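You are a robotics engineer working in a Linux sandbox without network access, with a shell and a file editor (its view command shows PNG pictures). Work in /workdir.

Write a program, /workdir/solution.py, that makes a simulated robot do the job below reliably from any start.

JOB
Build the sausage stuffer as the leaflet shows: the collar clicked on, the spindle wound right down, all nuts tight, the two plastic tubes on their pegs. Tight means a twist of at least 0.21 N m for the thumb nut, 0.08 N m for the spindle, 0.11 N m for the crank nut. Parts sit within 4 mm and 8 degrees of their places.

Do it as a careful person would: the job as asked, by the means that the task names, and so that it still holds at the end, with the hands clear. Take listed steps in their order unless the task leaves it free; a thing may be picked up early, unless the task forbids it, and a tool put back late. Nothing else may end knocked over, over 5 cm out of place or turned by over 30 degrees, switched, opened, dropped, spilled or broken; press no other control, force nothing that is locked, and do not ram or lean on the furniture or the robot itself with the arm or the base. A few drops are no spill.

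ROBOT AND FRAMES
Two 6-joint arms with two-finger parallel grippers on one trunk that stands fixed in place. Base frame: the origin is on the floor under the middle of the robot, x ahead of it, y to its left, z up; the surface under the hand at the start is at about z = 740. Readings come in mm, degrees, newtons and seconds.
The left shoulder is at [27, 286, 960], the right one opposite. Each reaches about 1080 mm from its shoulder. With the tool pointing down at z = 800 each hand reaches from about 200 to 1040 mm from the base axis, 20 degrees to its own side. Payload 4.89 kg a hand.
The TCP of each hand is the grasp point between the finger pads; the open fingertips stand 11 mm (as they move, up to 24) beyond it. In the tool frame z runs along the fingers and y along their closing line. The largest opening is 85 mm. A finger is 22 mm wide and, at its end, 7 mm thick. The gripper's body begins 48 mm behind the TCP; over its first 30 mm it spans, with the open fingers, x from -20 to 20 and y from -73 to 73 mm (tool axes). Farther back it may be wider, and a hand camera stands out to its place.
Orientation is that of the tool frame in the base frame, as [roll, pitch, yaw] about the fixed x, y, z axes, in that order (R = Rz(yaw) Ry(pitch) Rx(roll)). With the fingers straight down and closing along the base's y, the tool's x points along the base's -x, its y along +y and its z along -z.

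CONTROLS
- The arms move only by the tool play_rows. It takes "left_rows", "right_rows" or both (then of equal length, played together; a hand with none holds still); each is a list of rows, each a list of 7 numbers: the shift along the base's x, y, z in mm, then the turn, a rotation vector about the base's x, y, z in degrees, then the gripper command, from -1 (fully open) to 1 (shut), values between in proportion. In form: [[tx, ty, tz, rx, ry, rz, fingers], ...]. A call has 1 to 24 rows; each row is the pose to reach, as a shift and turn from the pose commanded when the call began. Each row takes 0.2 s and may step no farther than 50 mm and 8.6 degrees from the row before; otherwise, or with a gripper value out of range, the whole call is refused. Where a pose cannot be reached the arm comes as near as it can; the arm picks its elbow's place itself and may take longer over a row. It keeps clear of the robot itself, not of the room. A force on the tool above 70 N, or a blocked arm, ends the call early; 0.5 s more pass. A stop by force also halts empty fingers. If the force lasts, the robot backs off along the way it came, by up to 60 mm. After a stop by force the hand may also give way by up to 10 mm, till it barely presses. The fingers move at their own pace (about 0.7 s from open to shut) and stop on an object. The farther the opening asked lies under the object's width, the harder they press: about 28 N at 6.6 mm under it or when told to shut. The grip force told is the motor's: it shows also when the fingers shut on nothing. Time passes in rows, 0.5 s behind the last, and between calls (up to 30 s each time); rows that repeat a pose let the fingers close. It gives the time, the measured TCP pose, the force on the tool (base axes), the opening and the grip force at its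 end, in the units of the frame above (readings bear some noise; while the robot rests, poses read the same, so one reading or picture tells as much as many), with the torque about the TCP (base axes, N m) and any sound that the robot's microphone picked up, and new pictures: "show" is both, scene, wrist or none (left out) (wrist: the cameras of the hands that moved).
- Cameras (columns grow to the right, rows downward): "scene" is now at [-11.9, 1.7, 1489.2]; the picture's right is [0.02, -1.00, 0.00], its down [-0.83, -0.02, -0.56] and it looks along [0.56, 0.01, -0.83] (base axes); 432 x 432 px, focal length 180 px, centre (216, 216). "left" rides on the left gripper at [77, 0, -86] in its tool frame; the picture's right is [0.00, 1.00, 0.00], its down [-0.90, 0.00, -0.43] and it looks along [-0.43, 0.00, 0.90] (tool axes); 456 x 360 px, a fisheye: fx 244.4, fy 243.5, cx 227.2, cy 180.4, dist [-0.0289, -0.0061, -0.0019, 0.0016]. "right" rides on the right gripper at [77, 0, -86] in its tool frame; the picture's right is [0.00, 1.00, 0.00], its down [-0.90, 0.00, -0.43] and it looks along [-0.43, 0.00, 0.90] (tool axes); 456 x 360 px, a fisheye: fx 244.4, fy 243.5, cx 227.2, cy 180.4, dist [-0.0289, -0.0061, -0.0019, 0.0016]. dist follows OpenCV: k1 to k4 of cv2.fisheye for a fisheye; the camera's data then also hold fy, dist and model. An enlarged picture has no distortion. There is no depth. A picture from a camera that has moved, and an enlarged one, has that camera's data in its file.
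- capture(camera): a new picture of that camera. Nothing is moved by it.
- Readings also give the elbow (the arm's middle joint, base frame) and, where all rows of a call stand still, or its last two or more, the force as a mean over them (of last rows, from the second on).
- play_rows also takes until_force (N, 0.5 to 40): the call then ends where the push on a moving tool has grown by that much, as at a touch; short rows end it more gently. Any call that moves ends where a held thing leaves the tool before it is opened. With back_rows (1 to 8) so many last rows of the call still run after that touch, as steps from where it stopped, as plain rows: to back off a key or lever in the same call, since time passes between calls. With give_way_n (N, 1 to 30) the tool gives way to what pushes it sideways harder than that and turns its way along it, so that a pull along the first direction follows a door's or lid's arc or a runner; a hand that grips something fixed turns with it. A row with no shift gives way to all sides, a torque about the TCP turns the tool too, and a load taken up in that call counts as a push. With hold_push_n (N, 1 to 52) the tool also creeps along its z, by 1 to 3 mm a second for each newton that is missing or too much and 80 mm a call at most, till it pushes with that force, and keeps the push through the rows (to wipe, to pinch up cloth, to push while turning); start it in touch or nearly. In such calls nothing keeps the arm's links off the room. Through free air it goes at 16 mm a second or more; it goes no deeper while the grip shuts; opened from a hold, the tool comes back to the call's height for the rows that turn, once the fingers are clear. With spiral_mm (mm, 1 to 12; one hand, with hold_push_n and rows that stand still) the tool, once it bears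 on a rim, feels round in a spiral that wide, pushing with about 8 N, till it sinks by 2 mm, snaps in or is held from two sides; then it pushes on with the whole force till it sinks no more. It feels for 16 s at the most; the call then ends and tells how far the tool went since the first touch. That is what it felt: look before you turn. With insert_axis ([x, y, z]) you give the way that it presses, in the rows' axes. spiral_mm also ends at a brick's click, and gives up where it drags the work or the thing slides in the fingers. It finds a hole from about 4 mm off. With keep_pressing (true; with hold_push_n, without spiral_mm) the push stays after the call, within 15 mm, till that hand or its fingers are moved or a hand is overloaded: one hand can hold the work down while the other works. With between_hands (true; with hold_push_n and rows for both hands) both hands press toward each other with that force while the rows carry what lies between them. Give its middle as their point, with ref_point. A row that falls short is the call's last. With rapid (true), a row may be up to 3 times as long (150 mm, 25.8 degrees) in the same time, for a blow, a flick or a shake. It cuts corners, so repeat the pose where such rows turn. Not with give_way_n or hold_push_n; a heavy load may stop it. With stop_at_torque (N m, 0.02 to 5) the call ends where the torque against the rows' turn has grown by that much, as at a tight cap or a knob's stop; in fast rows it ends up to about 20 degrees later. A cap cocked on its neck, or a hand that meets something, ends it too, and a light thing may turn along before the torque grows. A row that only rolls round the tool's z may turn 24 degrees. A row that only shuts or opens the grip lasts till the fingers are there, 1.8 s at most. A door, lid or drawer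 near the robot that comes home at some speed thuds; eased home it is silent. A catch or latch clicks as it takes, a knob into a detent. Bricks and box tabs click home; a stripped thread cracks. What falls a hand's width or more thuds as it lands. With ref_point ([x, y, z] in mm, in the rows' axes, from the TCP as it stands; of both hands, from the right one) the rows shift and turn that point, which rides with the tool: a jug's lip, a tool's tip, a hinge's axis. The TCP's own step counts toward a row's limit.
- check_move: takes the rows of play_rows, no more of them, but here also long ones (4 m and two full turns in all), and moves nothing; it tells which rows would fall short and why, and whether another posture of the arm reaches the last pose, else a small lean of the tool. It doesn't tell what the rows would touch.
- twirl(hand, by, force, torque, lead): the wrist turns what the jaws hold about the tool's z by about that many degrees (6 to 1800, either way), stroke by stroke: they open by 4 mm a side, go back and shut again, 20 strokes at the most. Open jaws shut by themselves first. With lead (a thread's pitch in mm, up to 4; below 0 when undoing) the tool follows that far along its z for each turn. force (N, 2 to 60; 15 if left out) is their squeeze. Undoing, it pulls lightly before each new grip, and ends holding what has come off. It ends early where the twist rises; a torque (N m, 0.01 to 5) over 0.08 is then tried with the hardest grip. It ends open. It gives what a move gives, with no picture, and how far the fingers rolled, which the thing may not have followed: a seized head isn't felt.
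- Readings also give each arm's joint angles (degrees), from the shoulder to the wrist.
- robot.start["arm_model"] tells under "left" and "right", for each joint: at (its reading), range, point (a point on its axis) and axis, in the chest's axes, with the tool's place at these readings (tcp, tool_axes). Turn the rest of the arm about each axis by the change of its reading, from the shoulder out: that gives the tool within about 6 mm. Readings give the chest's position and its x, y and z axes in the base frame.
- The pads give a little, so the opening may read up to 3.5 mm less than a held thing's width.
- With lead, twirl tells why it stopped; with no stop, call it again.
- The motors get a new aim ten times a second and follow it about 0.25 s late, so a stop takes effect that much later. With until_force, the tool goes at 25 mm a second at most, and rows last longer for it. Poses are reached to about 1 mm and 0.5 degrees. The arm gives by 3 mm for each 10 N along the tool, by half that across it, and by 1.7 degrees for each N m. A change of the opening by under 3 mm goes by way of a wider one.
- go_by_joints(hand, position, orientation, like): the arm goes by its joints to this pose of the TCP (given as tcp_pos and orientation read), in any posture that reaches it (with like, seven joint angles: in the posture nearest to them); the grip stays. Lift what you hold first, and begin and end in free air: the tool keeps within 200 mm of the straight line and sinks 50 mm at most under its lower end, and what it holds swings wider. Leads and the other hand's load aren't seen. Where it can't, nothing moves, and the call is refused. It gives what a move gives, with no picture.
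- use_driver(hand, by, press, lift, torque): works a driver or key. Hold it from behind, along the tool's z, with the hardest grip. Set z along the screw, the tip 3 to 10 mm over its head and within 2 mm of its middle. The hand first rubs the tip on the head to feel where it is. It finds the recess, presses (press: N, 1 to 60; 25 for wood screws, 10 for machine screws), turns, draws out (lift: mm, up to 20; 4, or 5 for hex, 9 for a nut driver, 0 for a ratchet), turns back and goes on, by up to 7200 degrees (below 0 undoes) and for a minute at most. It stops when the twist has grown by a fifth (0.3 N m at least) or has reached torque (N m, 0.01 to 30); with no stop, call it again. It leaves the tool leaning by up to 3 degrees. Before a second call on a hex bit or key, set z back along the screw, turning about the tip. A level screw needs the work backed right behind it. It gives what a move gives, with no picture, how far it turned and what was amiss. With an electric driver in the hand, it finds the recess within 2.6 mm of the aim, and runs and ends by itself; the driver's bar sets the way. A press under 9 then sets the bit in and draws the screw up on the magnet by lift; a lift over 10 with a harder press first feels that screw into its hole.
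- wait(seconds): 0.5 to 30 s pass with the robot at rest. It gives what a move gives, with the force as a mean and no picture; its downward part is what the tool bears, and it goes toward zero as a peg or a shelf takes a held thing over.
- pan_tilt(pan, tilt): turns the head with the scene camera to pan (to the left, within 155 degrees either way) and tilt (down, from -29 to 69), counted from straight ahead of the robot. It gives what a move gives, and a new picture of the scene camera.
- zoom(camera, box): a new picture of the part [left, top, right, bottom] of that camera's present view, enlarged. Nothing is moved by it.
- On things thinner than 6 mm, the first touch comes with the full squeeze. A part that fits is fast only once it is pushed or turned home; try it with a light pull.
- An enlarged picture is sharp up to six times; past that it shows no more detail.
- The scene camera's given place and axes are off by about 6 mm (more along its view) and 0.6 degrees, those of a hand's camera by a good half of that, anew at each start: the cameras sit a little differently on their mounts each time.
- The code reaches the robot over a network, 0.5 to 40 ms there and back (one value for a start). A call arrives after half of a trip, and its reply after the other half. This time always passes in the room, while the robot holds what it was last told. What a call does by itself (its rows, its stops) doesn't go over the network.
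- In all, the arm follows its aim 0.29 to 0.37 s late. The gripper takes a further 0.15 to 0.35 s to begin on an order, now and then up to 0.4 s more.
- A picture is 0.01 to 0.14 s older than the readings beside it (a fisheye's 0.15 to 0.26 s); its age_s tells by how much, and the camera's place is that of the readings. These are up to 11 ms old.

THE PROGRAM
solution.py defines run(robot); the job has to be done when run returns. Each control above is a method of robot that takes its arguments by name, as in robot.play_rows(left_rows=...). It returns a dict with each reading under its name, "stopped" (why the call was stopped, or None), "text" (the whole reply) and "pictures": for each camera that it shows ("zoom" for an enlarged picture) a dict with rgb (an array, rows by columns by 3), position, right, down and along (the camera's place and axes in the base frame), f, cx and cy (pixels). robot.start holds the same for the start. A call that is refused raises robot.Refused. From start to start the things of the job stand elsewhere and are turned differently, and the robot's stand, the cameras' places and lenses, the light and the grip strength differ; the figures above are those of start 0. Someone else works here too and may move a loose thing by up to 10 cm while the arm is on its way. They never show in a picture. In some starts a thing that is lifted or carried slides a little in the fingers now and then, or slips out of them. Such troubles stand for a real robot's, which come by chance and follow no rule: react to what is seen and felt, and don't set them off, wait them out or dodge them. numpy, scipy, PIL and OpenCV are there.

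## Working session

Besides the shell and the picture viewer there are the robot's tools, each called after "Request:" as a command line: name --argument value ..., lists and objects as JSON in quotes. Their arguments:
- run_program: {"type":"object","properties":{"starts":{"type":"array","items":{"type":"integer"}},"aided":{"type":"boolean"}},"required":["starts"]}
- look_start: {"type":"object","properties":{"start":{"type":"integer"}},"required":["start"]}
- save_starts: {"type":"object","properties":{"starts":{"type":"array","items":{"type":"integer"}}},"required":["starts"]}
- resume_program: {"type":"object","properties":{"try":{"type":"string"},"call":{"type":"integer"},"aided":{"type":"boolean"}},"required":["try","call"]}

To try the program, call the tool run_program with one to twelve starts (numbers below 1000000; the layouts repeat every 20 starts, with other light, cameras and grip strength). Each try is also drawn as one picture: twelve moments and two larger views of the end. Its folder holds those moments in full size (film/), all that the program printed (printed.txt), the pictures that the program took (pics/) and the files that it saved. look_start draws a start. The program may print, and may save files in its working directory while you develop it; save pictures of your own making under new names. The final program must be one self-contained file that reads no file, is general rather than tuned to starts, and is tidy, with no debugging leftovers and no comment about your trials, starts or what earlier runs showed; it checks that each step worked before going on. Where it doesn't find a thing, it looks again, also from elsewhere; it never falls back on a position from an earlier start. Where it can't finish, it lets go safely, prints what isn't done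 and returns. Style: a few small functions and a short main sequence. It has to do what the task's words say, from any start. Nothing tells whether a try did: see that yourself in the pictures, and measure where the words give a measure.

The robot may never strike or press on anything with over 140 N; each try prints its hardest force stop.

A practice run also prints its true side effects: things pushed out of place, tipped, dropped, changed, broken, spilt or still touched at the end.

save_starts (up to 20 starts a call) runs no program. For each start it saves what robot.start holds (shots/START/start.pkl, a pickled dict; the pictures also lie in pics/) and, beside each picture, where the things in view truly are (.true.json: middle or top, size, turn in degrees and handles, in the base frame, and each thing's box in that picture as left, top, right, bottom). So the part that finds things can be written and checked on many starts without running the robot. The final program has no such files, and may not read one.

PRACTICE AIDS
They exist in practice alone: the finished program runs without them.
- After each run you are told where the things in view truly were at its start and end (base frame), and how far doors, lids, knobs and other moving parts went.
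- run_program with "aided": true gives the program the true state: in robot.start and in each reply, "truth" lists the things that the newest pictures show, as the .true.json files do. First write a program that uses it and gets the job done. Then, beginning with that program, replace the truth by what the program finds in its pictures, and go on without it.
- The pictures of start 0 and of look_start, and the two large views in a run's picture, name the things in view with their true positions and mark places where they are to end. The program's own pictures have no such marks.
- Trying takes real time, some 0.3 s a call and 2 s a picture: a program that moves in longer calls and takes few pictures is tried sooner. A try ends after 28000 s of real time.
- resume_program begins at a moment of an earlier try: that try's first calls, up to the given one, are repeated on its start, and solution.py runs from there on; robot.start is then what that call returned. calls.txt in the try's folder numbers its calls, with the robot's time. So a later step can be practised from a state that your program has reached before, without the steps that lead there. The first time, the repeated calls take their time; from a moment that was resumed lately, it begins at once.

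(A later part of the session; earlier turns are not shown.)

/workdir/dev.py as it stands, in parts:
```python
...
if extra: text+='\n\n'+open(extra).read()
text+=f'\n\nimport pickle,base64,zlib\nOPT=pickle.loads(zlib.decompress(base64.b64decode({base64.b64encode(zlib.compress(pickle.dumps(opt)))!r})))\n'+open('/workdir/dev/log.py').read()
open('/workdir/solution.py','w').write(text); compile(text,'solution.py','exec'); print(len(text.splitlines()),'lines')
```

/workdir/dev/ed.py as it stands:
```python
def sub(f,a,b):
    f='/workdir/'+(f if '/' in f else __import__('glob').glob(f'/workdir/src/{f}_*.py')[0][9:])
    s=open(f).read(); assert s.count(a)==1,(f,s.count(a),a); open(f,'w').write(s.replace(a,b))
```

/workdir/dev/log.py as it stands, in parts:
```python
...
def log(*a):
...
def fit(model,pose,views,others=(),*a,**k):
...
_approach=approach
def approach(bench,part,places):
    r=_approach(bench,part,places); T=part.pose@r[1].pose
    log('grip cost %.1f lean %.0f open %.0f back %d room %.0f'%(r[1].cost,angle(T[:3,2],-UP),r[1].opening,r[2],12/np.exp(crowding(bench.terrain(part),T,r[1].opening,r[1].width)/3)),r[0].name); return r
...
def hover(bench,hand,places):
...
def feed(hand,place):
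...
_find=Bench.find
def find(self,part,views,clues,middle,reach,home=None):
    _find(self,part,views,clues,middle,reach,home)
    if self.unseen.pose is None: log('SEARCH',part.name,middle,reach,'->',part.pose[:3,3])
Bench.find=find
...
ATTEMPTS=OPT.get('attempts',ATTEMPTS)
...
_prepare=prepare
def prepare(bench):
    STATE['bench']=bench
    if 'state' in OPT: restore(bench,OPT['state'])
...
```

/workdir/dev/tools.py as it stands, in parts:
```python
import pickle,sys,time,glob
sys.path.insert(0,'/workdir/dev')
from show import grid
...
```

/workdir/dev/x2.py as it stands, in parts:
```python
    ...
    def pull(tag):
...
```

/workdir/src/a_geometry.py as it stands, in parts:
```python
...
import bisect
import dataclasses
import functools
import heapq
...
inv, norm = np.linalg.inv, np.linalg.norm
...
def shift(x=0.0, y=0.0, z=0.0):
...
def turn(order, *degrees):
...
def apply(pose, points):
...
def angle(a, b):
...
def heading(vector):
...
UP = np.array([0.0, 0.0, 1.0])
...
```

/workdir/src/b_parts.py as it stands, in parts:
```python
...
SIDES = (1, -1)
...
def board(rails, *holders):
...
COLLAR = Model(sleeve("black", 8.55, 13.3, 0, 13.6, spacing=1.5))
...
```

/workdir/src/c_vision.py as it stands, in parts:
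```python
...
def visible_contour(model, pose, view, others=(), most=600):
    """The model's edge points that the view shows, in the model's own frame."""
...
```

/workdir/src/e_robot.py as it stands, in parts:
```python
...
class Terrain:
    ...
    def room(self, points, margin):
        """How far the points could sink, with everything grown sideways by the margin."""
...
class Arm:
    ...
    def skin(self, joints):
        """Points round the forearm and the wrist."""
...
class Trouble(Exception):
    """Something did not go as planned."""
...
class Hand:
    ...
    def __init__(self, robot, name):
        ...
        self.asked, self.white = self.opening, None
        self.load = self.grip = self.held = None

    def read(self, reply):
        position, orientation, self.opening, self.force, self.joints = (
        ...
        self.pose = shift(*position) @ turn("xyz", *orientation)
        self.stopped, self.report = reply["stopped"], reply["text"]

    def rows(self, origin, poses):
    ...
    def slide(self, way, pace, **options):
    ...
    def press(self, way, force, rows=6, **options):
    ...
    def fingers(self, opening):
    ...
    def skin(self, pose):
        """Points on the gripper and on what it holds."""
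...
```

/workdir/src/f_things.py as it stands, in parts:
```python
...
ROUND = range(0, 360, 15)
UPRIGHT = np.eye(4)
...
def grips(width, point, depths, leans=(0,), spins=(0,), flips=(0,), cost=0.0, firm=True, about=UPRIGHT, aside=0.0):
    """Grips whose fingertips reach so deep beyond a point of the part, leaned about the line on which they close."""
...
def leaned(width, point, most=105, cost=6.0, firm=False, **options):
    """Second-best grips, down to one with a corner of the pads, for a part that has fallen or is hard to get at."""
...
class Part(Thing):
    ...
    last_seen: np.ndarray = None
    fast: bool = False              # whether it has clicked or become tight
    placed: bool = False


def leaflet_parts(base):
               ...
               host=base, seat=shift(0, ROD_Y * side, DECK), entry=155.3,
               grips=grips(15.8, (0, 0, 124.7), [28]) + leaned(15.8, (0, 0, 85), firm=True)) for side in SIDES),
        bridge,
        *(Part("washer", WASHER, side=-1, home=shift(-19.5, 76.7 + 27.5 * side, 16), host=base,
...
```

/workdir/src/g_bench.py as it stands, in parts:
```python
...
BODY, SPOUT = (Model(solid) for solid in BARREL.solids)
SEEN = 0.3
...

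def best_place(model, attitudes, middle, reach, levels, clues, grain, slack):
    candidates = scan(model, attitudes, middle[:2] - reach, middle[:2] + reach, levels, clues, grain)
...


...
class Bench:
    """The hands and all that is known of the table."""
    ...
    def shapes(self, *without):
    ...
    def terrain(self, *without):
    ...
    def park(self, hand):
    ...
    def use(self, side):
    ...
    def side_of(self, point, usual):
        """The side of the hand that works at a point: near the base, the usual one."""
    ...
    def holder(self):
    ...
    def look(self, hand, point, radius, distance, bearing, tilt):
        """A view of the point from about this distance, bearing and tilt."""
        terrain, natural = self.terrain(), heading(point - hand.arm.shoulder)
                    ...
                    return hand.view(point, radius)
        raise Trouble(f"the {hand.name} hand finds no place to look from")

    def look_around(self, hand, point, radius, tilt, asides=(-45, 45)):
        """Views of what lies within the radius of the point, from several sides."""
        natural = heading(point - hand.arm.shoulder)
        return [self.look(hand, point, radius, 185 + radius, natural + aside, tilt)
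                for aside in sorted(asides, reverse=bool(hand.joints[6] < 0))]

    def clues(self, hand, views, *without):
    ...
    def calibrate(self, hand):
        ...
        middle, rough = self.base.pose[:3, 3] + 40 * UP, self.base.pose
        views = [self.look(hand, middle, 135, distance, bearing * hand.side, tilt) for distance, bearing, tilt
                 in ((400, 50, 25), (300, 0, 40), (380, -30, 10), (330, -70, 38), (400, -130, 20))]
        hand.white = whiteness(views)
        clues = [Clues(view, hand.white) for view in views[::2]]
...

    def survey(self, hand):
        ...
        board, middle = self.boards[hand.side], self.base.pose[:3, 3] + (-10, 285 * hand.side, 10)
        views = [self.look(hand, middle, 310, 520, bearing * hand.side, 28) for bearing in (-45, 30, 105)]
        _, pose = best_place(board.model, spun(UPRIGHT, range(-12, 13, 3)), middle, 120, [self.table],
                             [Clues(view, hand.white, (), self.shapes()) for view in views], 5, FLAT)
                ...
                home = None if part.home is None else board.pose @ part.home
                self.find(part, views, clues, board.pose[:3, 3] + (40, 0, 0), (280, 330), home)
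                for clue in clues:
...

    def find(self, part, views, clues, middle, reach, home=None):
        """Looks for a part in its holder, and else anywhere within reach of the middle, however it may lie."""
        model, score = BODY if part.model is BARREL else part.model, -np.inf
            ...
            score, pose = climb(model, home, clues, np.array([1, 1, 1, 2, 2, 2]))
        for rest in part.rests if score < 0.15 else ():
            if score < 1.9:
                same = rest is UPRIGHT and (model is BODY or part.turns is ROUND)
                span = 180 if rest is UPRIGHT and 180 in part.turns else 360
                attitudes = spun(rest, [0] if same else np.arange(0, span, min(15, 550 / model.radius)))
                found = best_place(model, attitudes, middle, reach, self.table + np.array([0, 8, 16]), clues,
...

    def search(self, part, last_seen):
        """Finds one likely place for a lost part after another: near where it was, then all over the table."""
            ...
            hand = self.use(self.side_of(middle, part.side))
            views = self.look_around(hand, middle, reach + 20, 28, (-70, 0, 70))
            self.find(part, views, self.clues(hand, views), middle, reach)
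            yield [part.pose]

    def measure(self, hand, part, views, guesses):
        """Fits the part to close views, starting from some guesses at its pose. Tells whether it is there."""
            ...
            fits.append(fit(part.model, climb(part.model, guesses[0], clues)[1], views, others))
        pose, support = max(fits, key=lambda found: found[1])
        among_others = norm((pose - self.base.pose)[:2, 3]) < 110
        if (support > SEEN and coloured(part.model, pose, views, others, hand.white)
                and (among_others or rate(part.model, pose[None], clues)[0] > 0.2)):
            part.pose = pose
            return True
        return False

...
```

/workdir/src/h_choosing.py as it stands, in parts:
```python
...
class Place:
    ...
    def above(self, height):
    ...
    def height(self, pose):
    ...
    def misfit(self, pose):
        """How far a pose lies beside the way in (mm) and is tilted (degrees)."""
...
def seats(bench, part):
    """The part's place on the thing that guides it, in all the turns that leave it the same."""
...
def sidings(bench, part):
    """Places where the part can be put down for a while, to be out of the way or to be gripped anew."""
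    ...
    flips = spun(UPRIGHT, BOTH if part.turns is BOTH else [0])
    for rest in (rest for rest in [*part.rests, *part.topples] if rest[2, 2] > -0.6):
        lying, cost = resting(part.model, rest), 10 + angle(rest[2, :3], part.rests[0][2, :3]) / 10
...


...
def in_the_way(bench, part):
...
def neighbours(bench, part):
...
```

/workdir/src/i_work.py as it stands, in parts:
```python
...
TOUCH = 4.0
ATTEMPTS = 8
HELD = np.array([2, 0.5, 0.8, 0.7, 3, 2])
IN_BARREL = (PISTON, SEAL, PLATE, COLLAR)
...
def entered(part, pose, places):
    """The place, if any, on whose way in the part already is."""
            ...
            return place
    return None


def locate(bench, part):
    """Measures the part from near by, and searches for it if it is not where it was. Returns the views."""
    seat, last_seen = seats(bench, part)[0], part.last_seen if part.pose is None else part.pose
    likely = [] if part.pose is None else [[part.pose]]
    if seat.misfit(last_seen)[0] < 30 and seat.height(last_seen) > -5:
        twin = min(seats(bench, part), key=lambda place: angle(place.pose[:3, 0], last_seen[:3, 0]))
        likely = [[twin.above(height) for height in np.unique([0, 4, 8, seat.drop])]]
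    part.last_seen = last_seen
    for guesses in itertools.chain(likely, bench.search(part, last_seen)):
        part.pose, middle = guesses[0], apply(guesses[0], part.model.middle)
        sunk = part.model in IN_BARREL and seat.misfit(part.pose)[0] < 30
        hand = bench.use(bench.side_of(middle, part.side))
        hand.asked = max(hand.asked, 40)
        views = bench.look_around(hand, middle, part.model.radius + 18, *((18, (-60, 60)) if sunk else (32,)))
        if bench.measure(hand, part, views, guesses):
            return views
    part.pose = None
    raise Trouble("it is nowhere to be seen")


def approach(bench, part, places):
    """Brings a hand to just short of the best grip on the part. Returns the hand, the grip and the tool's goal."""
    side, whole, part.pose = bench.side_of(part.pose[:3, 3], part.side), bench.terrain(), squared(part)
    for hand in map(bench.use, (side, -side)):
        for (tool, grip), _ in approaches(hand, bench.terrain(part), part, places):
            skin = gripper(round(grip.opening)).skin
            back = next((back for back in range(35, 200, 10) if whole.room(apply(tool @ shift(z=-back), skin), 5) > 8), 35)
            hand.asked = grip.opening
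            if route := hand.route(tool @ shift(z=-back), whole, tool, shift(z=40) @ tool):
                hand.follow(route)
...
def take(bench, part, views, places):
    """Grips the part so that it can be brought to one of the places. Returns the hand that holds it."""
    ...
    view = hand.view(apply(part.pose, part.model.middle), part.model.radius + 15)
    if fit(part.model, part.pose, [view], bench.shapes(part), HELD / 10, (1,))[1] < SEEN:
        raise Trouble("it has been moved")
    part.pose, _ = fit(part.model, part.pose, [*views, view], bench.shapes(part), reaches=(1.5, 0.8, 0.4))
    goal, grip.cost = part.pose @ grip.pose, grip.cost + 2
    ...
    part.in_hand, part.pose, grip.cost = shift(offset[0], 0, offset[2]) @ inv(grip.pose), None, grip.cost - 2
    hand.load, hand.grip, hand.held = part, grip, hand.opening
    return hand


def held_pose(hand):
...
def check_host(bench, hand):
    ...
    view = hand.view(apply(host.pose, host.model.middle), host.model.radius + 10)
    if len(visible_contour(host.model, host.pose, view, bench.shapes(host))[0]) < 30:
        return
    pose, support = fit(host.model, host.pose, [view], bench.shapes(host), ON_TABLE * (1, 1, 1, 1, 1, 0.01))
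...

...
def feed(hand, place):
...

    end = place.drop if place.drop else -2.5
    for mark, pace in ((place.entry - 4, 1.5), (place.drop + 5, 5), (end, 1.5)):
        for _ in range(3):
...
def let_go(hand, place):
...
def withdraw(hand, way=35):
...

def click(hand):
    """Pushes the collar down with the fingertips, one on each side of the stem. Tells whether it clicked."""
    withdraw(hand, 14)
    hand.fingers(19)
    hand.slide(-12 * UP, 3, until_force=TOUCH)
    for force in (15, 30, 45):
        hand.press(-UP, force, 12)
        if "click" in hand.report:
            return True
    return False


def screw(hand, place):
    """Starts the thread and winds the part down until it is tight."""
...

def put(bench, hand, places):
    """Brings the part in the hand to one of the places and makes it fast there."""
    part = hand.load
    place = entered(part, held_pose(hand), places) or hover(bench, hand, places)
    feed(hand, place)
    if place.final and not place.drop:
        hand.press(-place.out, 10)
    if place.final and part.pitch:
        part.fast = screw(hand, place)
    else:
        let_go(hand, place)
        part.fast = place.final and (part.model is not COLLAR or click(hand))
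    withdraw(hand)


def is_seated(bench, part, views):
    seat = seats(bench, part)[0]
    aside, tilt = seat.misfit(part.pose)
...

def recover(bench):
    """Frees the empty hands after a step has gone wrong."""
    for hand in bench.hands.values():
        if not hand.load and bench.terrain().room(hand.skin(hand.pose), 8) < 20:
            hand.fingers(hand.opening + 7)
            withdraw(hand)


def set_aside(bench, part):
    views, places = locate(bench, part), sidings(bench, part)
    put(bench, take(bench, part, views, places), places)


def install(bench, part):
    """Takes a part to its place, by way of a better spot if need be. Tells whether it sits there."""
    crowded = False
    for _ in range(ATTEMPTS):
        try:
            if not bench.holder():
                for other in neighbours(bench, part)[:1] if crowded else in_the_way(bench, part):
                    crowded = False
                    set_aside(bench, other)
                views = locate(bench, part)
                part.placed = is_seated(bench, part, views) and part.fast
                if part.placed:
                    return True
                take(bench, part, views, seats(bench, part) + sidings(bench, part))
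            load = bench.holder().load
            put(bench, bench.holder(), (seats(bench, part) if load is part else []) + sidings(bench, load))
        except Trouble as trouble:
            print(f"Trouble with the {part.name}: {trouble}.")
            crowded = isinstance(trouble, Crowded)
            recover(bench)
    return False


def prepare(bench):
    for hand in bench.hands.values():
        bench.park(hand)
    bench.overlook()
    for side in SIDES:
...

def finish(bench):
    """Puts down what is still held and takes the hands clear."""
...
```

```bash
cd /workdir; cat > /tmp/e.py <<'EOF'
import sys; sys.path.insert(0,'/workdir/dev')
from ed import sub
# robot
sub('e','''        self.load = self.grip = self.held = None
''','''        self.load = self.grip = self.held = None
        self.snapped = False
''')
sub('e','''        self.stopped, self.report = reply["stopped"], reply["text"]
''','''        self.stopped, self.force = reply["stopped"], reply.get(f"{self.name}_mean force", self.force)
        if "heard" in reply["text"] and "snap" in reply["text"]:
            self.snapped = True
''')
sub('f','''grips(15.8, (0, 0, 124.7), [28]) + leaned(15.8, (0, 0, 85), firm=True)) for side in SIDES),''',
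'''grips(15.8, (0, 0, 124.7), [28]) + leaned(15.8, (0, 0, 85), firm=True)
               + leaned(15.8, (0, 0, 62), cost=8, firm=True)) for side in SIDES),''')
sub('f','''    fast: bool = False ''','''    tries: int = 0                  # how often it has been offered to its place since it was gripped
    fast: bool = False ''')
# bench
sub('g','''        """Views of what lies within the radius of the point, from several sides."""
        natural = heading(point - hand.arm.shoulder)
        return [self.look(hand, point, radius, 185 + radius, natural + aside, tilt)
                for aside in sorted(asides, reverse=bool(hand.joints[6] < 0))]
''','''        """Views of what lies within the radius of the point, from as many of several sides as are within reach."""
        natural = heading(point - hand.arm.shoulder)
        return self.looks(hand, point, radius, [(185 + radius, natural + aside, tilt) for aside in
                                                sorted(asides, reverse=bool(hand.joints[6] < 0))])
''')
sub('g','''        raise Trouble(f"the {hand.name} hand finds no place to look from")
''','''        return None

    def looks(self, hand, point, radius, stands):
        return [view for stand in stands if (view := self.look(hand, point, radius, *stand))]
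''')
sub('g','''        """A view of the point from about this distance, bearing and tilt."""''','''        """A view of the point from about this distance, bearing and tilt; None if the arm cannot get there."""''')
sub('g','''        views = [self.look(hand, middle, 135, distance, bearing * hand.side, tilt) for distance, bearing, tilt
                 in ((400, 50, 25), (300, 0, 40), (380, -30, 10), (330, -70, 38), (400, -130, 20))]
''','''        stands = np.array([(400, 50, 25), (300, 0, 40), (380, -30, 10), (330, -70, 38), (400, -130, 20)])
        views = self.looks(hand, middle, 135, stands * (1, hand.side, 1))
''')
sub('g','''        views = [self.look(hand, middle, 310, 520, bearing * hand.side, 28) for bearing in (-45, 30, 105)]
''','''        views = self.looks(hand, middle, 310, [(520, bearing * hand.side, 28) for bearing in (-45, 30, 105)])
''')
sub('g','''                self.find(part, views, clues, board.pose[:3, 3] + (40, 0, 0), (280, 330), home)''','''                rests = [rest for rest in part.rests if not overturned(rest)]
                self.find(part, rests, views, clues, board.pose[:3, 3] + (40, 0, 0), (280, 330), home)''')
sub('g','''    def find(self, part, views, clues, middle, reach, home=None):
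        """Looks for a part in its holder, and else anywhere within reach of the middle, however it may lie."""''','''    def find(self, part, rests, views, clues, middle, reach, home=None):
        """Looks for a part in its holder, and else anywhere within reach of the middle, in one of the rests."""''')
sub('g','''        for rest in part.rests if score < 0.15 else ():
            if score < 1.9:
                same = rest is UPRIGHT and (model is BODY or part.turns is ROUND)
                span = 180 if rest is UPRIGHT and 180 in part.turns else 360
''','''        for rest in rests if score < 0.15 else ():
            if score < 1.9:
                same = abs(rest[2, 2]) > 0.999 and (model is BODY or part.turns is ROUND)
                span = 180 if abs(rest[2, 2]) > 0.999 and 180 in part.turns else 360
''')
sub('g','''            views = self.look_around(hand, middle, reach + 20, 28, (-70, 0, 70))
            self.find(part, views, self.clues(hand, views), middle, reach)
            yield [part.pose]
''','''            if views := self.look_around(hand, middle, reach + 20, 28, (-70, 0, 70)):
                self.find(part, part.rests, views, self.clues(hand, views), middle, reach)
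                yield [part.pose]
''')
sub('g','''        pose, support = max(fits, key=lambda found: found[1])
        among''','''        pose, support = max(fits, key=lambda found: found[1])
        if len(guesses) == 1 and abs(pose[2, 2]) > 0.9 and overturned(part.rests[-1]):
            pivot = shift(z=part.model.skin[:, 2].mean())
            turned_over = fit(part.model, pose @ pivot @ turn("y", 180) @ inv(pivot), views, others)
            pose, support = max([(pose, support), turned_over], key=lambda found: found[1] + 0.02 * found[0][2, 2])
        among''')
sub('g','''def best_place(''','''def overturned(rest):
    return rest[2, 2] < -0.6


def best_place(''')
sub('h','if rest[2, 2] > -0.6):','if not overturned(rest)):')
s=open('/workdir/src/i_work.py').read()
def block(a,b,new):
    global s
    i=s.index(a); j=s.index(b) if b else len(s); s=s[:i]+new+s[j:]
s=s.replace('ATTEMPTS = 8','ATTEMPTS = 14')
block('def locate','def approach','''def locate(bench, part):
    """Measures the part from near by, and searches for it if it is not where it was. Returns the views."""
    last_seen = part.last_seen = part.last_seen if part.pose is None else part.pose
    seat = min(seats(bench, part), key=lambda place: angle(place.pose[:3, 0], last_seen[:3, 0]))
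    inside = [seat.above(height) for height in np.unique([0, 4, 8, seat.drop])]
    likely, farthest = ([], np.inf) if part.pose is None else ([part.pose], seat.entry)
    if seat.misfit(last_seen)[0] < 30 and -5 < seat.height(last_seen) < farthest:
        likely = inside + likely
    for guesses in filter(None, itertools.chain([likely], bench.search(part, last_seen), [inside])):
        part.pose, middle = guesses[0], apply(guesses[0], part.model.middle)
        sunk = part.model in IN_BARREL and seat.misfit(part.pose)[0] < 30
        hand = bench.use(bench.side_of(middle, part.side))
        hand.asked = max(hand.asked, 40)
        views = bench.look_around(hand, middle, part.model.radius + 18, *((18, (-60, 60)) if sunk else (32,)))
        if views and bench.measure(hand, part, views, guesses):
            return views
    part.pose = None
    raise Trouble("it is nowhere to be seen")


def has_moved(bench, thing, view, slack):
    """Whether the view shows that the thing is no longer where it was."""
    others = bench.shapes(thing)
    if len(visible_contour(thing.model, thing.pose, view, others)[0]) < 30:
        return False
    return fit(thing.model, thing.pose, [view], others, slack, (1,))[1] < SEEN


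''')
s=s.replace('''    if fit(part.model, part.pose, [view], bench.shapes(part), HELD / 10, (1,))[1] < SEEN:
''','''    others = bench.shapes(part)
    if in_view(part, view, others) and fit(part.model, part.pose, [view], others, HELD / 10, (1,))[1] < SEEN:
''').replace('''[*views, view], bench.shapes(part), reaches''','''[*views, view], others, reaches''')
block('def has_moved','def approach','''def in_view(thing, view, others):
    return len(visible_contour(thing.model, thing.pose, view, others)[0]) > 30


''')
s=s.replace('''    if len(visible_contour(host.model, host.pose, view, bench.shapes(host))[0]) < 30:
''','''    if not in_view(host, view, bench.shapes(host)):
''')
s=s.replace('''    hand.load, hand.grip, hand.held = part, grip, hand.opening
''','''    hand.load, hand.grip, hand.held, hand.snapped, part.tries = part, grip, hand.opening, False, 0
''')
s=s.replace('''    end = place.drop if place.drop else -2.5
''','''    end = place.drop if place.final and place.drop else -2.5
''')
block('def click','def screw','''def click(hand):
    """Pushes the collar home. Tells whether it has snapped on or, unheard, lifts the piston at a light pull."""
    hand.slide(-12 * UP, 1.2, until_force=TOUCH)
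    if hand.snapped:
        return True
    hand.slide(7 * UP, 3)
    hand.fingers(hand.asked)
    weight = -hand.force[2]
    hand.slide(-12 * UP, 1.2, until_force=2 * TOUCH)
    return hand.snapped or weight > 1.3


''')
block('def put','def is_seated','''def put(bench, hand, places):
    """Brings the part in the hand to one of the places and makes it fast there."""
    part = hand.load
    part.tries += 1
    place = entered(part, held_pose(hand), places) or hover(bench, hand, places)
    feed(hand, place)
    if place.final and not place.drop:
        hand.press(-place.out, 10)
    if place.final and part.pitch:
        part.fast = screw(hand, place)
    else:
        part.fast = place.final and (part.model is not COLLAR or click(hand))
        let_go(hand, place)
    withdraw(hand)


''')
block('def recover','def prepare','''def recover(bench):
    """Frees the empty hands after a step has gone wrong."""
    for hand in bench.hands.values():
        if not hand.load:
            with contextlib.suppress(Trouble):
                hand.fingers(min(hand.opening + 7, 85))
                if bench.terrain().room(hand.skin(hand.pose), 8) < 20:
                    withdraw(hand)


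def set_aside(bench, part):
    views, places = locate(bench, part), sidings(bench, part)
    put(bench, take(bench, part, views, places), places)


def make_room(bench, part):
    """Sets aside the nearest loose neighbour that can be gripped."""
    for other in neighbours(bench, part):
        with contextlib.suppress(Crowded):
            return set_aside(bench, other)
    raise Trouble("there is no room to grip it")


def advance(bench, part):
    """Takes the part one move nearer to its place, unless it is seen to sit there already."""
    if not bench.holder():
        wanted = part
        try:
            for wanted in in_the_way(bench, part):
                set_aside(bench, wanted)
            wanted, views = part, locate(bench, part)
            part.placed = is_seated(bench, part, views) and part.fast
            if part.placed:
                return
            take(bench, part, views, seats(bench, part) + sidings(bench, part))
        except Crowded:
            make_room(bench, wanted)
            return
    load = bench.holder().load
    put(bench, bench.holder(), (seats(bench, part) if load is part and part.tries < 2 else []) + sidings(bench, load))


def install(bench, part):
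    """Takes a part to its place, by way of a better spot if need be. Tells whether it sits there."""
    for _ in range(ATTEMPTS):
        try:
            advance(bench, part)
        except Trouble as trouble:
            print(f"Trouble with the {part.name}: {trouble}.")
            recover(bench)
        if part.placed:
            return True
    return False


''')
block('def finish',None,'''def assemble(bench):
    """Installs the parts in their order, and looks again at those that a later one had to pull straight."""
    if all(install(bench, part) for part in bench.parts):
        for part in filter(lambda part: part.sag, bench.parts):
            part.sag, part.placed = 0, False
            part.placed = is_seated(bench, part, locate(bench, part))


def finish(bench):
    """Puts down what is still held and takes the hands clear."""
    for _ in range(3):
        try:
            if hand := bench.holder():
                put(bench, hand, sidings(bench, hand.load))
            for hand in bench.hands.values():
                bench.park(hand)
            return
        except Trouble:
            recover(bench)


def run(robot):
    bench = Bench(robot)
    try:
        prepare(bench)
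        assemble(bench)
    except (Trouble, robot.Refused) as trouble:
        print(f"Had to stop: {trouble}.")
    finish(bench)
    if missing := [part.name for part in bench.parts if not part.placed]:
        print("Not done:", ", ".join(missing))
''')
open('/workdir/src/i_work.py','w').write(s)
sub('a','import dataclasses\n','import contextlib\nimport dataclasses\n')
sub('dev/log.py','''def find(self,part,views,clues,middle,reach,home=None):
    _find(self,part,views,clues,middle,reach,home)
    if self.unseen.pose is None: log('SEARCH',part.name,middle,reach,'->',part.pose[:3,3])''','''def find(self,part,rests,views,clues,middle,reach,home=None):
    _find(self,part,rests,views,clues,middle,reach,home)
    if self.unseen.pose is None: log('SEARCH',part.name,middle,reach,'->',apply(part.pose,part.model.middle),'tilt %.0f'%angle(part.pose[:3,2],UP))''')
EOF
python3 /tmp/e.py; python3 build.py; cat build.py; cat dev/t_parts.py; grep -n "mean force" runs/024_start3/calls.txt | head -3; python3 - <<'EOF'
import pickle
s=pickle.load(open('/workdir/runs/024_start3/snaps.pkl','rb'))[0]['start']; print(list(s)); print(s['text'][:1500])
EOF
```

```text
1707 lines
#!/usr/bin/env python3
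"""build.py [dev files...]: concatenates src (and dev files) into solution.py"""
import sys,glob
text=''.join(open(f).read() for f in sorted(glob.glob('/workdir/src/*.py')))
for f in sys.argv[1:]: text+='\n\n'+open(f).read()
open('/workdir/solution.py','w').write(text); compile(text,'solution.py','exec'); print(len(text.splitlines()),'lines')
I=np.eye(4)
def lying(a): return turn('y',a)
SPEC={'left':[('stuffer barrel',Model(BARREL.solids[0]),[[I]]),('piston',PISTON,[[I]]),('piston seal',SEAL,[[I]]),('seal plate',PLATE,[[I]]),('steel tube',STEEL_TUBE,[spins(lying(90))]),('locking fork',FORK,[spins(I,15,180)]),('stem collar',COLLAR,[[I]])],
'right':[('stuffer bridge',BRIDGE,[spins(I,6,180)]),('crank',CRANK,[spins(I),spins(turn('x',90))+spins(turn('x',-90))]),('spacer',SPACER,[[I]]),('spacer',SPACER,[[I]]),('black tube',BLACK_TUBE,[[I],spins(lying(99))]),('thumb',THUMB_NUT,[[I]]),('thumb',THUMB_NUT,[[I]]),('cranknut',CRANK_NUT,[[I]]),('washer',WASHER,[[I]]),('washer',WASHER,[[I]]),('white tube',WHITE_TUBE,[[I],spins(lying(97))]),('spindle',SPINDLE,[[I]])]}
LEAF=pickle.load(open('dev/leaf.pkl','rb')); F=pickle.load(open('dev/frames.pkl','rb'))
OUT={}; IMS=[]
HOME={'piston':[shift(112.7,74.4,8)],'locking fork':[shift(21,-85.7,8)],'steel tube':[shift(-47.5,-106,26)@SPOUTWARD],'spacer':[shift(125.3,104.2,8),shift(125.3,49.2,8)],'washer':[shift(-19.5,104.2,16),shift(-19.5,49.2,16)]}
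for i in map(int,sys.argv[1:]):
  d=SET()[i]; t0=time.time(); line=[]
  for n,B,off in (('left',LEFT_BOARD,shift(-112.7,-74.4,-8)),('right',RIGHT_BOARD,shift(-125.3,-76.7,-8))):
    vs=sviews(i,n); base=d[n]['base']; bp=F[i][n=='right']@off; z=base[2,3]
    leaf=fit(LEAFLET,LEAF[i],sviews(i,n,'cal'),[(BASE,base)],slack=np.array([30,30,.01,.01,.01,30]),reaches=(15,8,5,3))[0]
    known=[(BASE,base),(LEAFLET,leaf),(B,bp)]
    cl=[Clues(v,white_of(i,n),[(B,bp),(BASE,base)],[(Model(*BASE.solids[1:]),base),(LEAFLET,leaf)]) for v in vs]
    lo,hi=bp[:2,3]-[240,330],bp[:2,3]+[320,330]
    for name,m,rests in SPEC[n]:
        res=[]
        if name in HOME:
            hp=HOME[name][sum(q is m for q,_ in known)]
            res=[(*climb(m,bp@hp,cl,np.array([1,1,1,2,2,2])),0)]; rests=[]
        for k,att in enumerate(rests):
            if res and max(r[0] for r in res)>2.0: break
            res+=[(*climb(m,p,cl),k) for p in scan(m,att,lo,hi,z+np.array([0,8,16]),cl,count=6,grain=5 if len(att)>1 else 3)]
        res.sort(key=lambda r:-r[0]); s,p,k=res[0]
        mid=lambda q:apply(q,m.middle)
        s2=[r[0] for r in res if norm(mid(r[1])-mid(p))>20 or r[2]!=k]; s2=s2[0] if s2 else -9
        if name in('white tube','spindle'): IMS.extend([overlay(vs[1],[(m,r[1])],scale=2,crop=2.2) for r in [res[0]]+[r for r in res if norm(mid(r[1])-mid(p))>20 or r[2]!=k][:1]])
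        p,sup=fit(m,p,vs,known,reaches=(2,1.2,.8))
        if name=='stuffer barrel':
            p=best_turn(Model(BARREL.solids[1]),p,vs,known+[(m,p)],range(0,360,4)); m=BARREL; p,sup=fit(m,p,vs,known,reaches=(2,1.2,.8)); name_yaw=heading(p[:3,0])-90-[t for t in d['truth'] if t['name']==name][0]['yaw']; line.append('%.0f'%name_yaw)
        T=[norm(np.array(t['centre'])+[0,0,z-740]-mid(p)) for t in d['truth'] if t['name']==name]
        e=min(T) if T else -1
        line.append(f"{name.split()[-1][:4] if 'tube' not in name else name[:4]}{'*'*k} {s:.2f}/{s2:.2f}"+(f' ERR{e:.0f}' if e>4 else ''))
        known.append((m,p))
        for c in cl: c.explain([(m,p)])
    OUT[i,n]=known[1:]
    OUT[i,n]=[p for _,p in known[1:]]
  print(i,'|'.join(line),'%.0fs'%(time.time()-t0),flush=True)
pickle.dump(OUT,open(f'dev/found{sys.argv[1]}.pkl','wb'))
save(IMS,4,f'v/p{sys.argv[1]}.png',size=(200,200))
['stopped', 'text', 't', 'left_tcp_pos', 'left_orientation', 'left_wrist_force', 'left_torque', 'left_opening', 'left_grip_force', 'left_joint angles', 'left_elbow', 'right_tcp_pos', 'right_orientation', 'right_wrist_force', 'right_torque', 'right_opening', 'right_grip_force', 'right_joint angles', 'right_elbow', 'chest position', 'chest axes', 'head pan, tilt', 'pictures', 'arm_model']
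t: 0.0
left_tcp_pos: [646.2, 25.1, 1004.9]
left_orientation: [-180.0, 0.0, 180.0]
left_wrist_force: [1.4, 0.6, 0.9]
left_torque: [0.0, -0.03, 0.01]
left_opening: 85.4
left_grip_force: 0.0
left_joint angles: [23.0, 29.7, 0.0, 72.4, 102.1, 90.0, 23.1]
left_elbow: [252.1, 331.0, 1328.9]
right_tcp_pos: [598.3, -454.8, 1066.2]
right_orientation: [180.0, 0.0, -180.0]
right_wrist_force: [1.0, 0.2, -0.2]
right_torque: [0.0, -0.02, -0.03]
right_opening: 85.3
right_grip_force: 0.0
right_joint angles: [-18.1, 5.1, 0.0, 96.0, 101.1, 90.0, -18.1]
right_elbow: [100.1, -422.6, 1382.6]
chest position: [0.1, -0.1, 959.7]
chest axes: [[1.0, 0.0004, 0.0], [-0.0004, 1.0, 0.0], [0.0, 0.0, 1.0]]
head pan, tilt: [-16.1, 53.2]
```

```bash
cd /workdir && ls && wc -l src/* dev/log.py && cat dev/log.py && cat dev.py
```

```text
build.py
dev
dev.py
lg.sh
mont.py
pics
py.sh
runs
shots
solution.py
src
src_bak_0
start0
v
  231 src/a_geometry.py
   62 src/b_parts.py
  149 src/c_vision.py
  176 src/d_finding.py
  262 src/e_robot.py
  141 src/f_things.py
  194 src/g_bench.py
  176 src/h_choosing.py
  316 src/i_work.py
  118 dev/log.py
 1825 total
import pickle,time,sys,re,os
np.set_printoptions(precision=1,suppress=True,linewidth=200)
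LOG=[]; FITS=[]; STATE={'t':0,'n':0,'bench':None,'f':None}
def log(*a):
    if STATE['f'] is None: STATE['f']=open('log.txt','w')
    print(f"{STATE['n']:4d} {STATE['t']:6.1f}",*a,file=STATE['f'],flush=True)
KNOWN=re.compile(r'^(t|(left|right)_(tcp_pos|orientation|wrist_force|torque|opening|grip_force|joint angles|elbow)|chest \w+|head pan, tilt|stopped|truth):.*$',re.M)
class Spy:
    def __init__(s,r): s.r=r; s.start=r.start; s.Refused=r.Refused
    def __getattr__(s,name):
        def call(**kw):
            rep=getattr(s.r,name)(**kw); STATE['n']+=1; STATE['t']=rep.get('t',STATE['t'])
            if name=='twirl' and 'fingers rolled' not in rep:
                log('KEYS',list(rep)); rep['fingers rolled']=float(re.search(r'fingers rolled: (\S+)',rep['text'])[1])
            if name=='check_move':
                if 'short' in rep['text']: log('    check',rep['text'][:110])
            elif name not in('zoom','capture'):
                h=kw.get('hand') or ('left' if 'left_rows' in kw else 'right'); rows=kw.get(h+'_rows')
                opt={k:(np.round(v,2).tolist() if not isinstance(v,str) else v) for k,v in kw.items() if not k.endswith('_rows') and k!='hand'}
                extra=' '.join(l for l in KNOWN.sub('',rep['text']).split('\n') if l.strip() and 'joints allow' not in l)
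                log('   ',name if name!='play_rows' else f'{len(rows)}r {np.array(rows[-1][:6])}',h[0],opt or '','->',np.array(rep[h+'_tcp_pos']),'F',np.array(rep[h+'_wrist_force']),'w',rep[h+'_opening'],rep[h+'_grip_force'],('STOP '+str(rep['stopped'])) if rep['stopped'] else '',extra[:400])
            return rep
        return call
def model_name(m):
    return next((k for k,v in globals().items() if v is m),'?')
def jpg(a): return cv2.imencode('.jpg',a[...,::-1],[1,93])[1].tobytes()
_fit=fit
def fit(model,pose,views,others=(),*a,**k):
    p,s=_fit(model,pose,views,others,*a,**k); caller=sys._getframe(1).f_code.co_name
    d=step_to(pose,p)
    if 'axes' in k: d=np.r_[d[:3]@k['axes'],d[3:]@k['axes']]
    log(f'fit#{len(FITS)}',caller,model_name(model),'sup %.2f'%s,'moved',d,'at',p[:3,3],'tilt %.1f'%angle(p[:3,2],UP))
    FITS.append(dict(model=model_name(model),start=pose,pose=p,support=s,caller=caller,others=[(model_name(m),q) for m,q in others],args=a,kw=k,views=[keep(v) for v in views]))
    return p,s
VIEWS={}
WIDTHS={}; _gripper=gripper
def gripper(w): m=_gripper(w); WIDTHS[id(m)]=w; return m
def keep(v):
    if not hasattr(v,'key'):
        v.key=len(VIEWS); VIEWS[v.key]=dict(picture={**v.picture,'rgb':jpg(v.rgb)},screens=[(WIDTHS[id(m)],q) for m,q in v.screens[:1]])
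    VIEWS[v.key].update(pose=v.pose,f=v.f); return v.key
def dump(): pickle.dump((FITS,VIEWS),open('fits.pkl','wb'))
_View_init=View.__init__
def snapshot(b):
    return dict(table=b.table,poses=[t.pose for t in (b.base,b.leaflet,b.boards[1],b.boards[-1])],parts=[(p.pose,p.placed) for p in b.parts],hands={s:(h.error,h.white) for s,h in b.hands.items()})
def restore(b,s):
    b.table=s['table']; b.unseen.pose=None
    for t,p in zip((b.base,b.leaflet,b.boards[1],b.boards[-1]),s['poses']): t.pose=p
    for t,(p,d) in zip(b.parts,s['parts']): t.pose,t.placed=p,d
    for k,(e,w) in s['hands'].items(): b.hands[k].error,b.hands[k].white=e,w
def traced(f):
    def g(*a,**k):
        names=[x.name for x in a if isinstance(x,Thing)]; c=time.process_time()
        log('>',f.__name__,*names)
        try: return f(*a,**k)
        except Trouble as e:
            if not getattr(e,'told',0): log('TROUBLE',f.__name__,e); e.told=1
            raise
    return g
for _n in TRACE if 'TRACE' in globals() else ('locate','approach','take','hover','feed','click','screw','put','set_aside','recover','check_host','finish'):
    if _n in globals(): globals()[_n]=traced(globals()[_n])
_install=install; SNAPS={}
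_approach=approach
def approach(bench,part,places):
    r=_approach(bench,part,places); T=part.pose@r[1].pose
    log('grip cost %.1f lean %.0f open %.0f back %d room %.0f'%(r[1].cost,angle(T[:3,2],-UP),r[1].opening,r[2],12/np.exp(crowding(bench.terrain(part),T,r[1].opening,r[1].width)/3)),r[0].name); return r
_hover=hover
def hover(bench,hand,places):
    r=_hover(bench,hand,places); log('place',r.pose[:3,3],'final' if r.final else 'ASIDE %.0f'%r.cost,'lean %.0f'%angle(hand.pose[:3,2],-UP),'misfit %.1f %.1f'%r.misfit(held_pose(hand))); return r
_feed=feed
def feed(hand,place):
    r=_feed(hand,place); log('fed to %.1f'%place.height(held_pose(hand))); return r
_find=Bench.find
def find(self,part,rests,views,clues,middle,reach,home=None):
    _find(self,part,rests,views,clues,middle,reach,home)
    if self.unseen.pose is None: log('SEARCH',part.name,middle,reach,'->',apply(part.pose,part.model.middle),'tilt %.0f'%angle(part.pose[:3,2],UP))
Bench.find=find
_coloured=coloured
def coloured(*a):
    r=_coloured(*a)
    if not r: log('NOT COLOURED')
    return r
ATTEMPTS=OPT.get('attempts',ATTEMPTS)
class Enough(BaseException): pass
def install(bench,part):
    k=bench.parts.index(part)
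    if k<OPT.get('first',0) or k in OPT.get('skip',()): return True
    if k not in SNAPS: SNAPS[k]=dict(n=STATE['n']+OPT.get('call',0),state=snapshot(bench),start={k:v for k,v in STATE['start'].items() if k!='truth'})
    if k>OPT.get('last',99): raise Enough
    t,c=STATE['t'],time.process_time(); log('=====',k,part.name)
    r=_install(bench,part)
    if part.pose is not None:
        e=inv(seats(bench,part)[0].pose)@part.pose
        log('done' if r else 'FAILED',part.name,e[:3,3],'tilt %.1f'%angle(e[:3,2],UP),'%.0fs cpu %.0f'%(STATE['t']-t,time.process_time()-c))
    return r or OPT.get('goon',False)
_prepare=prepare
def prepare(bench):
    STATE['bench']=bench
    if 'state' in OPT: restore(bench,OPT['state'])
    else: _prepare(bench)
    log('prepared cpu %.0f rss %d'%(time.process_time(),__import__('resource').getrusage(0).ru_maxrss//1024))
_run=run
def run(robot):
    import traceback
    spy=Spy(robot); spy.start=dict(robot.start)
    if 'state' in OPT:
        spy.start.update(arm_model=OPT['arm_model'],pictures={})
        for n in ('left','right'):
            T=shift(*spy.start[n+'_tcp_pos'])@turn('xyz',*spy.start[n+'_orientation'])@OPT['mount'][n]
            spy.start['pictures'][n]={**OPT['lens'][n],'rgb':np.zeros((360,456,3),np.uint8),'position':T[:3,3],'right':T[:3,0],'down':T[:3,1],'along':T[:3,2]}
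    STATE['start']={**spy.start,'pictures':{n:{k:v for k,v in p.items() if k!='rgb'} for n,p in spy.start['pictures'].items()}}
    try: _run(spy)
    except Enough: pass
    except Exception as e:
        tb=traceback.extract_tb(e.__traceback__)
        print('CRASH',repr(e)[:300],[(f.name,f.lineno) for f in tb][-6:]); log('CRASH',traceback.format_exc())
    dump(); pickle.dump(SNAPS,open('snaps.pkl','wb'))
    print('t %.0f cpu %.0f rss %d'%(STATE['t'],time.process_time(),__import__('resource').getrusage(0).ru_maxrss//1024))
#!/usr/bin/env python3
"""dev.py [first=K] [last=K] [skip=(..)] [resume=RUN] [extra=file]: instrumented solution.py"""
import sys,glob,pickle,base64,zlib
import numpy as np
from scipy.spatial.transform import Rotation
opt=dict(a.split('=') for a in sys.argv[1:]); resume=opt.pop('resume',None); extra=opt.pop('extra',None)
opt={k:eval(v) for k,v in opt.items()}
if resume:
    s=pickle.load(open(f'/workdir/runs/{resume}/snaps.pkl','rb'))[opt['first']]; st=s['start']; mount={}
    for n in ('left','right'):
        T=np.eye(4); T[:3,3]=st[n+'_tcp_pos']; T[:3,:3]=Rotation.from_euler('xyz',st[n+'_orientation'],degrees=True).as_matrix()
        p=st['pictures'][n]; C=np.eye(4); C[:3,3]=p['position']; C[:3,:3]=Rotation.from_matrix(np.column_stack([p['right'],p['down'],p['along']])).as_matrix()
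        mount[n]=np.linalg.inv(T)@C
    opt.update(state=s['state'],arm_model=st['arm_model'],mount=mount,lens=st['pictures'],call=s['n']); print('resume at call',s['n'])
text=''.join(open(f).read() for f in sorted(glob.glob('/workdir/src/*.py')))
if extra: text+='\n\n'+open(extra).read()
text+=f'\n\nimport pickle,base64,zlib\nOPT=pickle.loads(zlib.decompress(base64.b64decode({base64.b64encode(zlib.compress(pickle.dumps(opt)))!r})))\n'+open('/workdir/dev/log.py').read()
open('/workdir/solution.py','w').write(text); compile(text,'solution.py','exec'); print(len(text.splitlines()),'lines')
```

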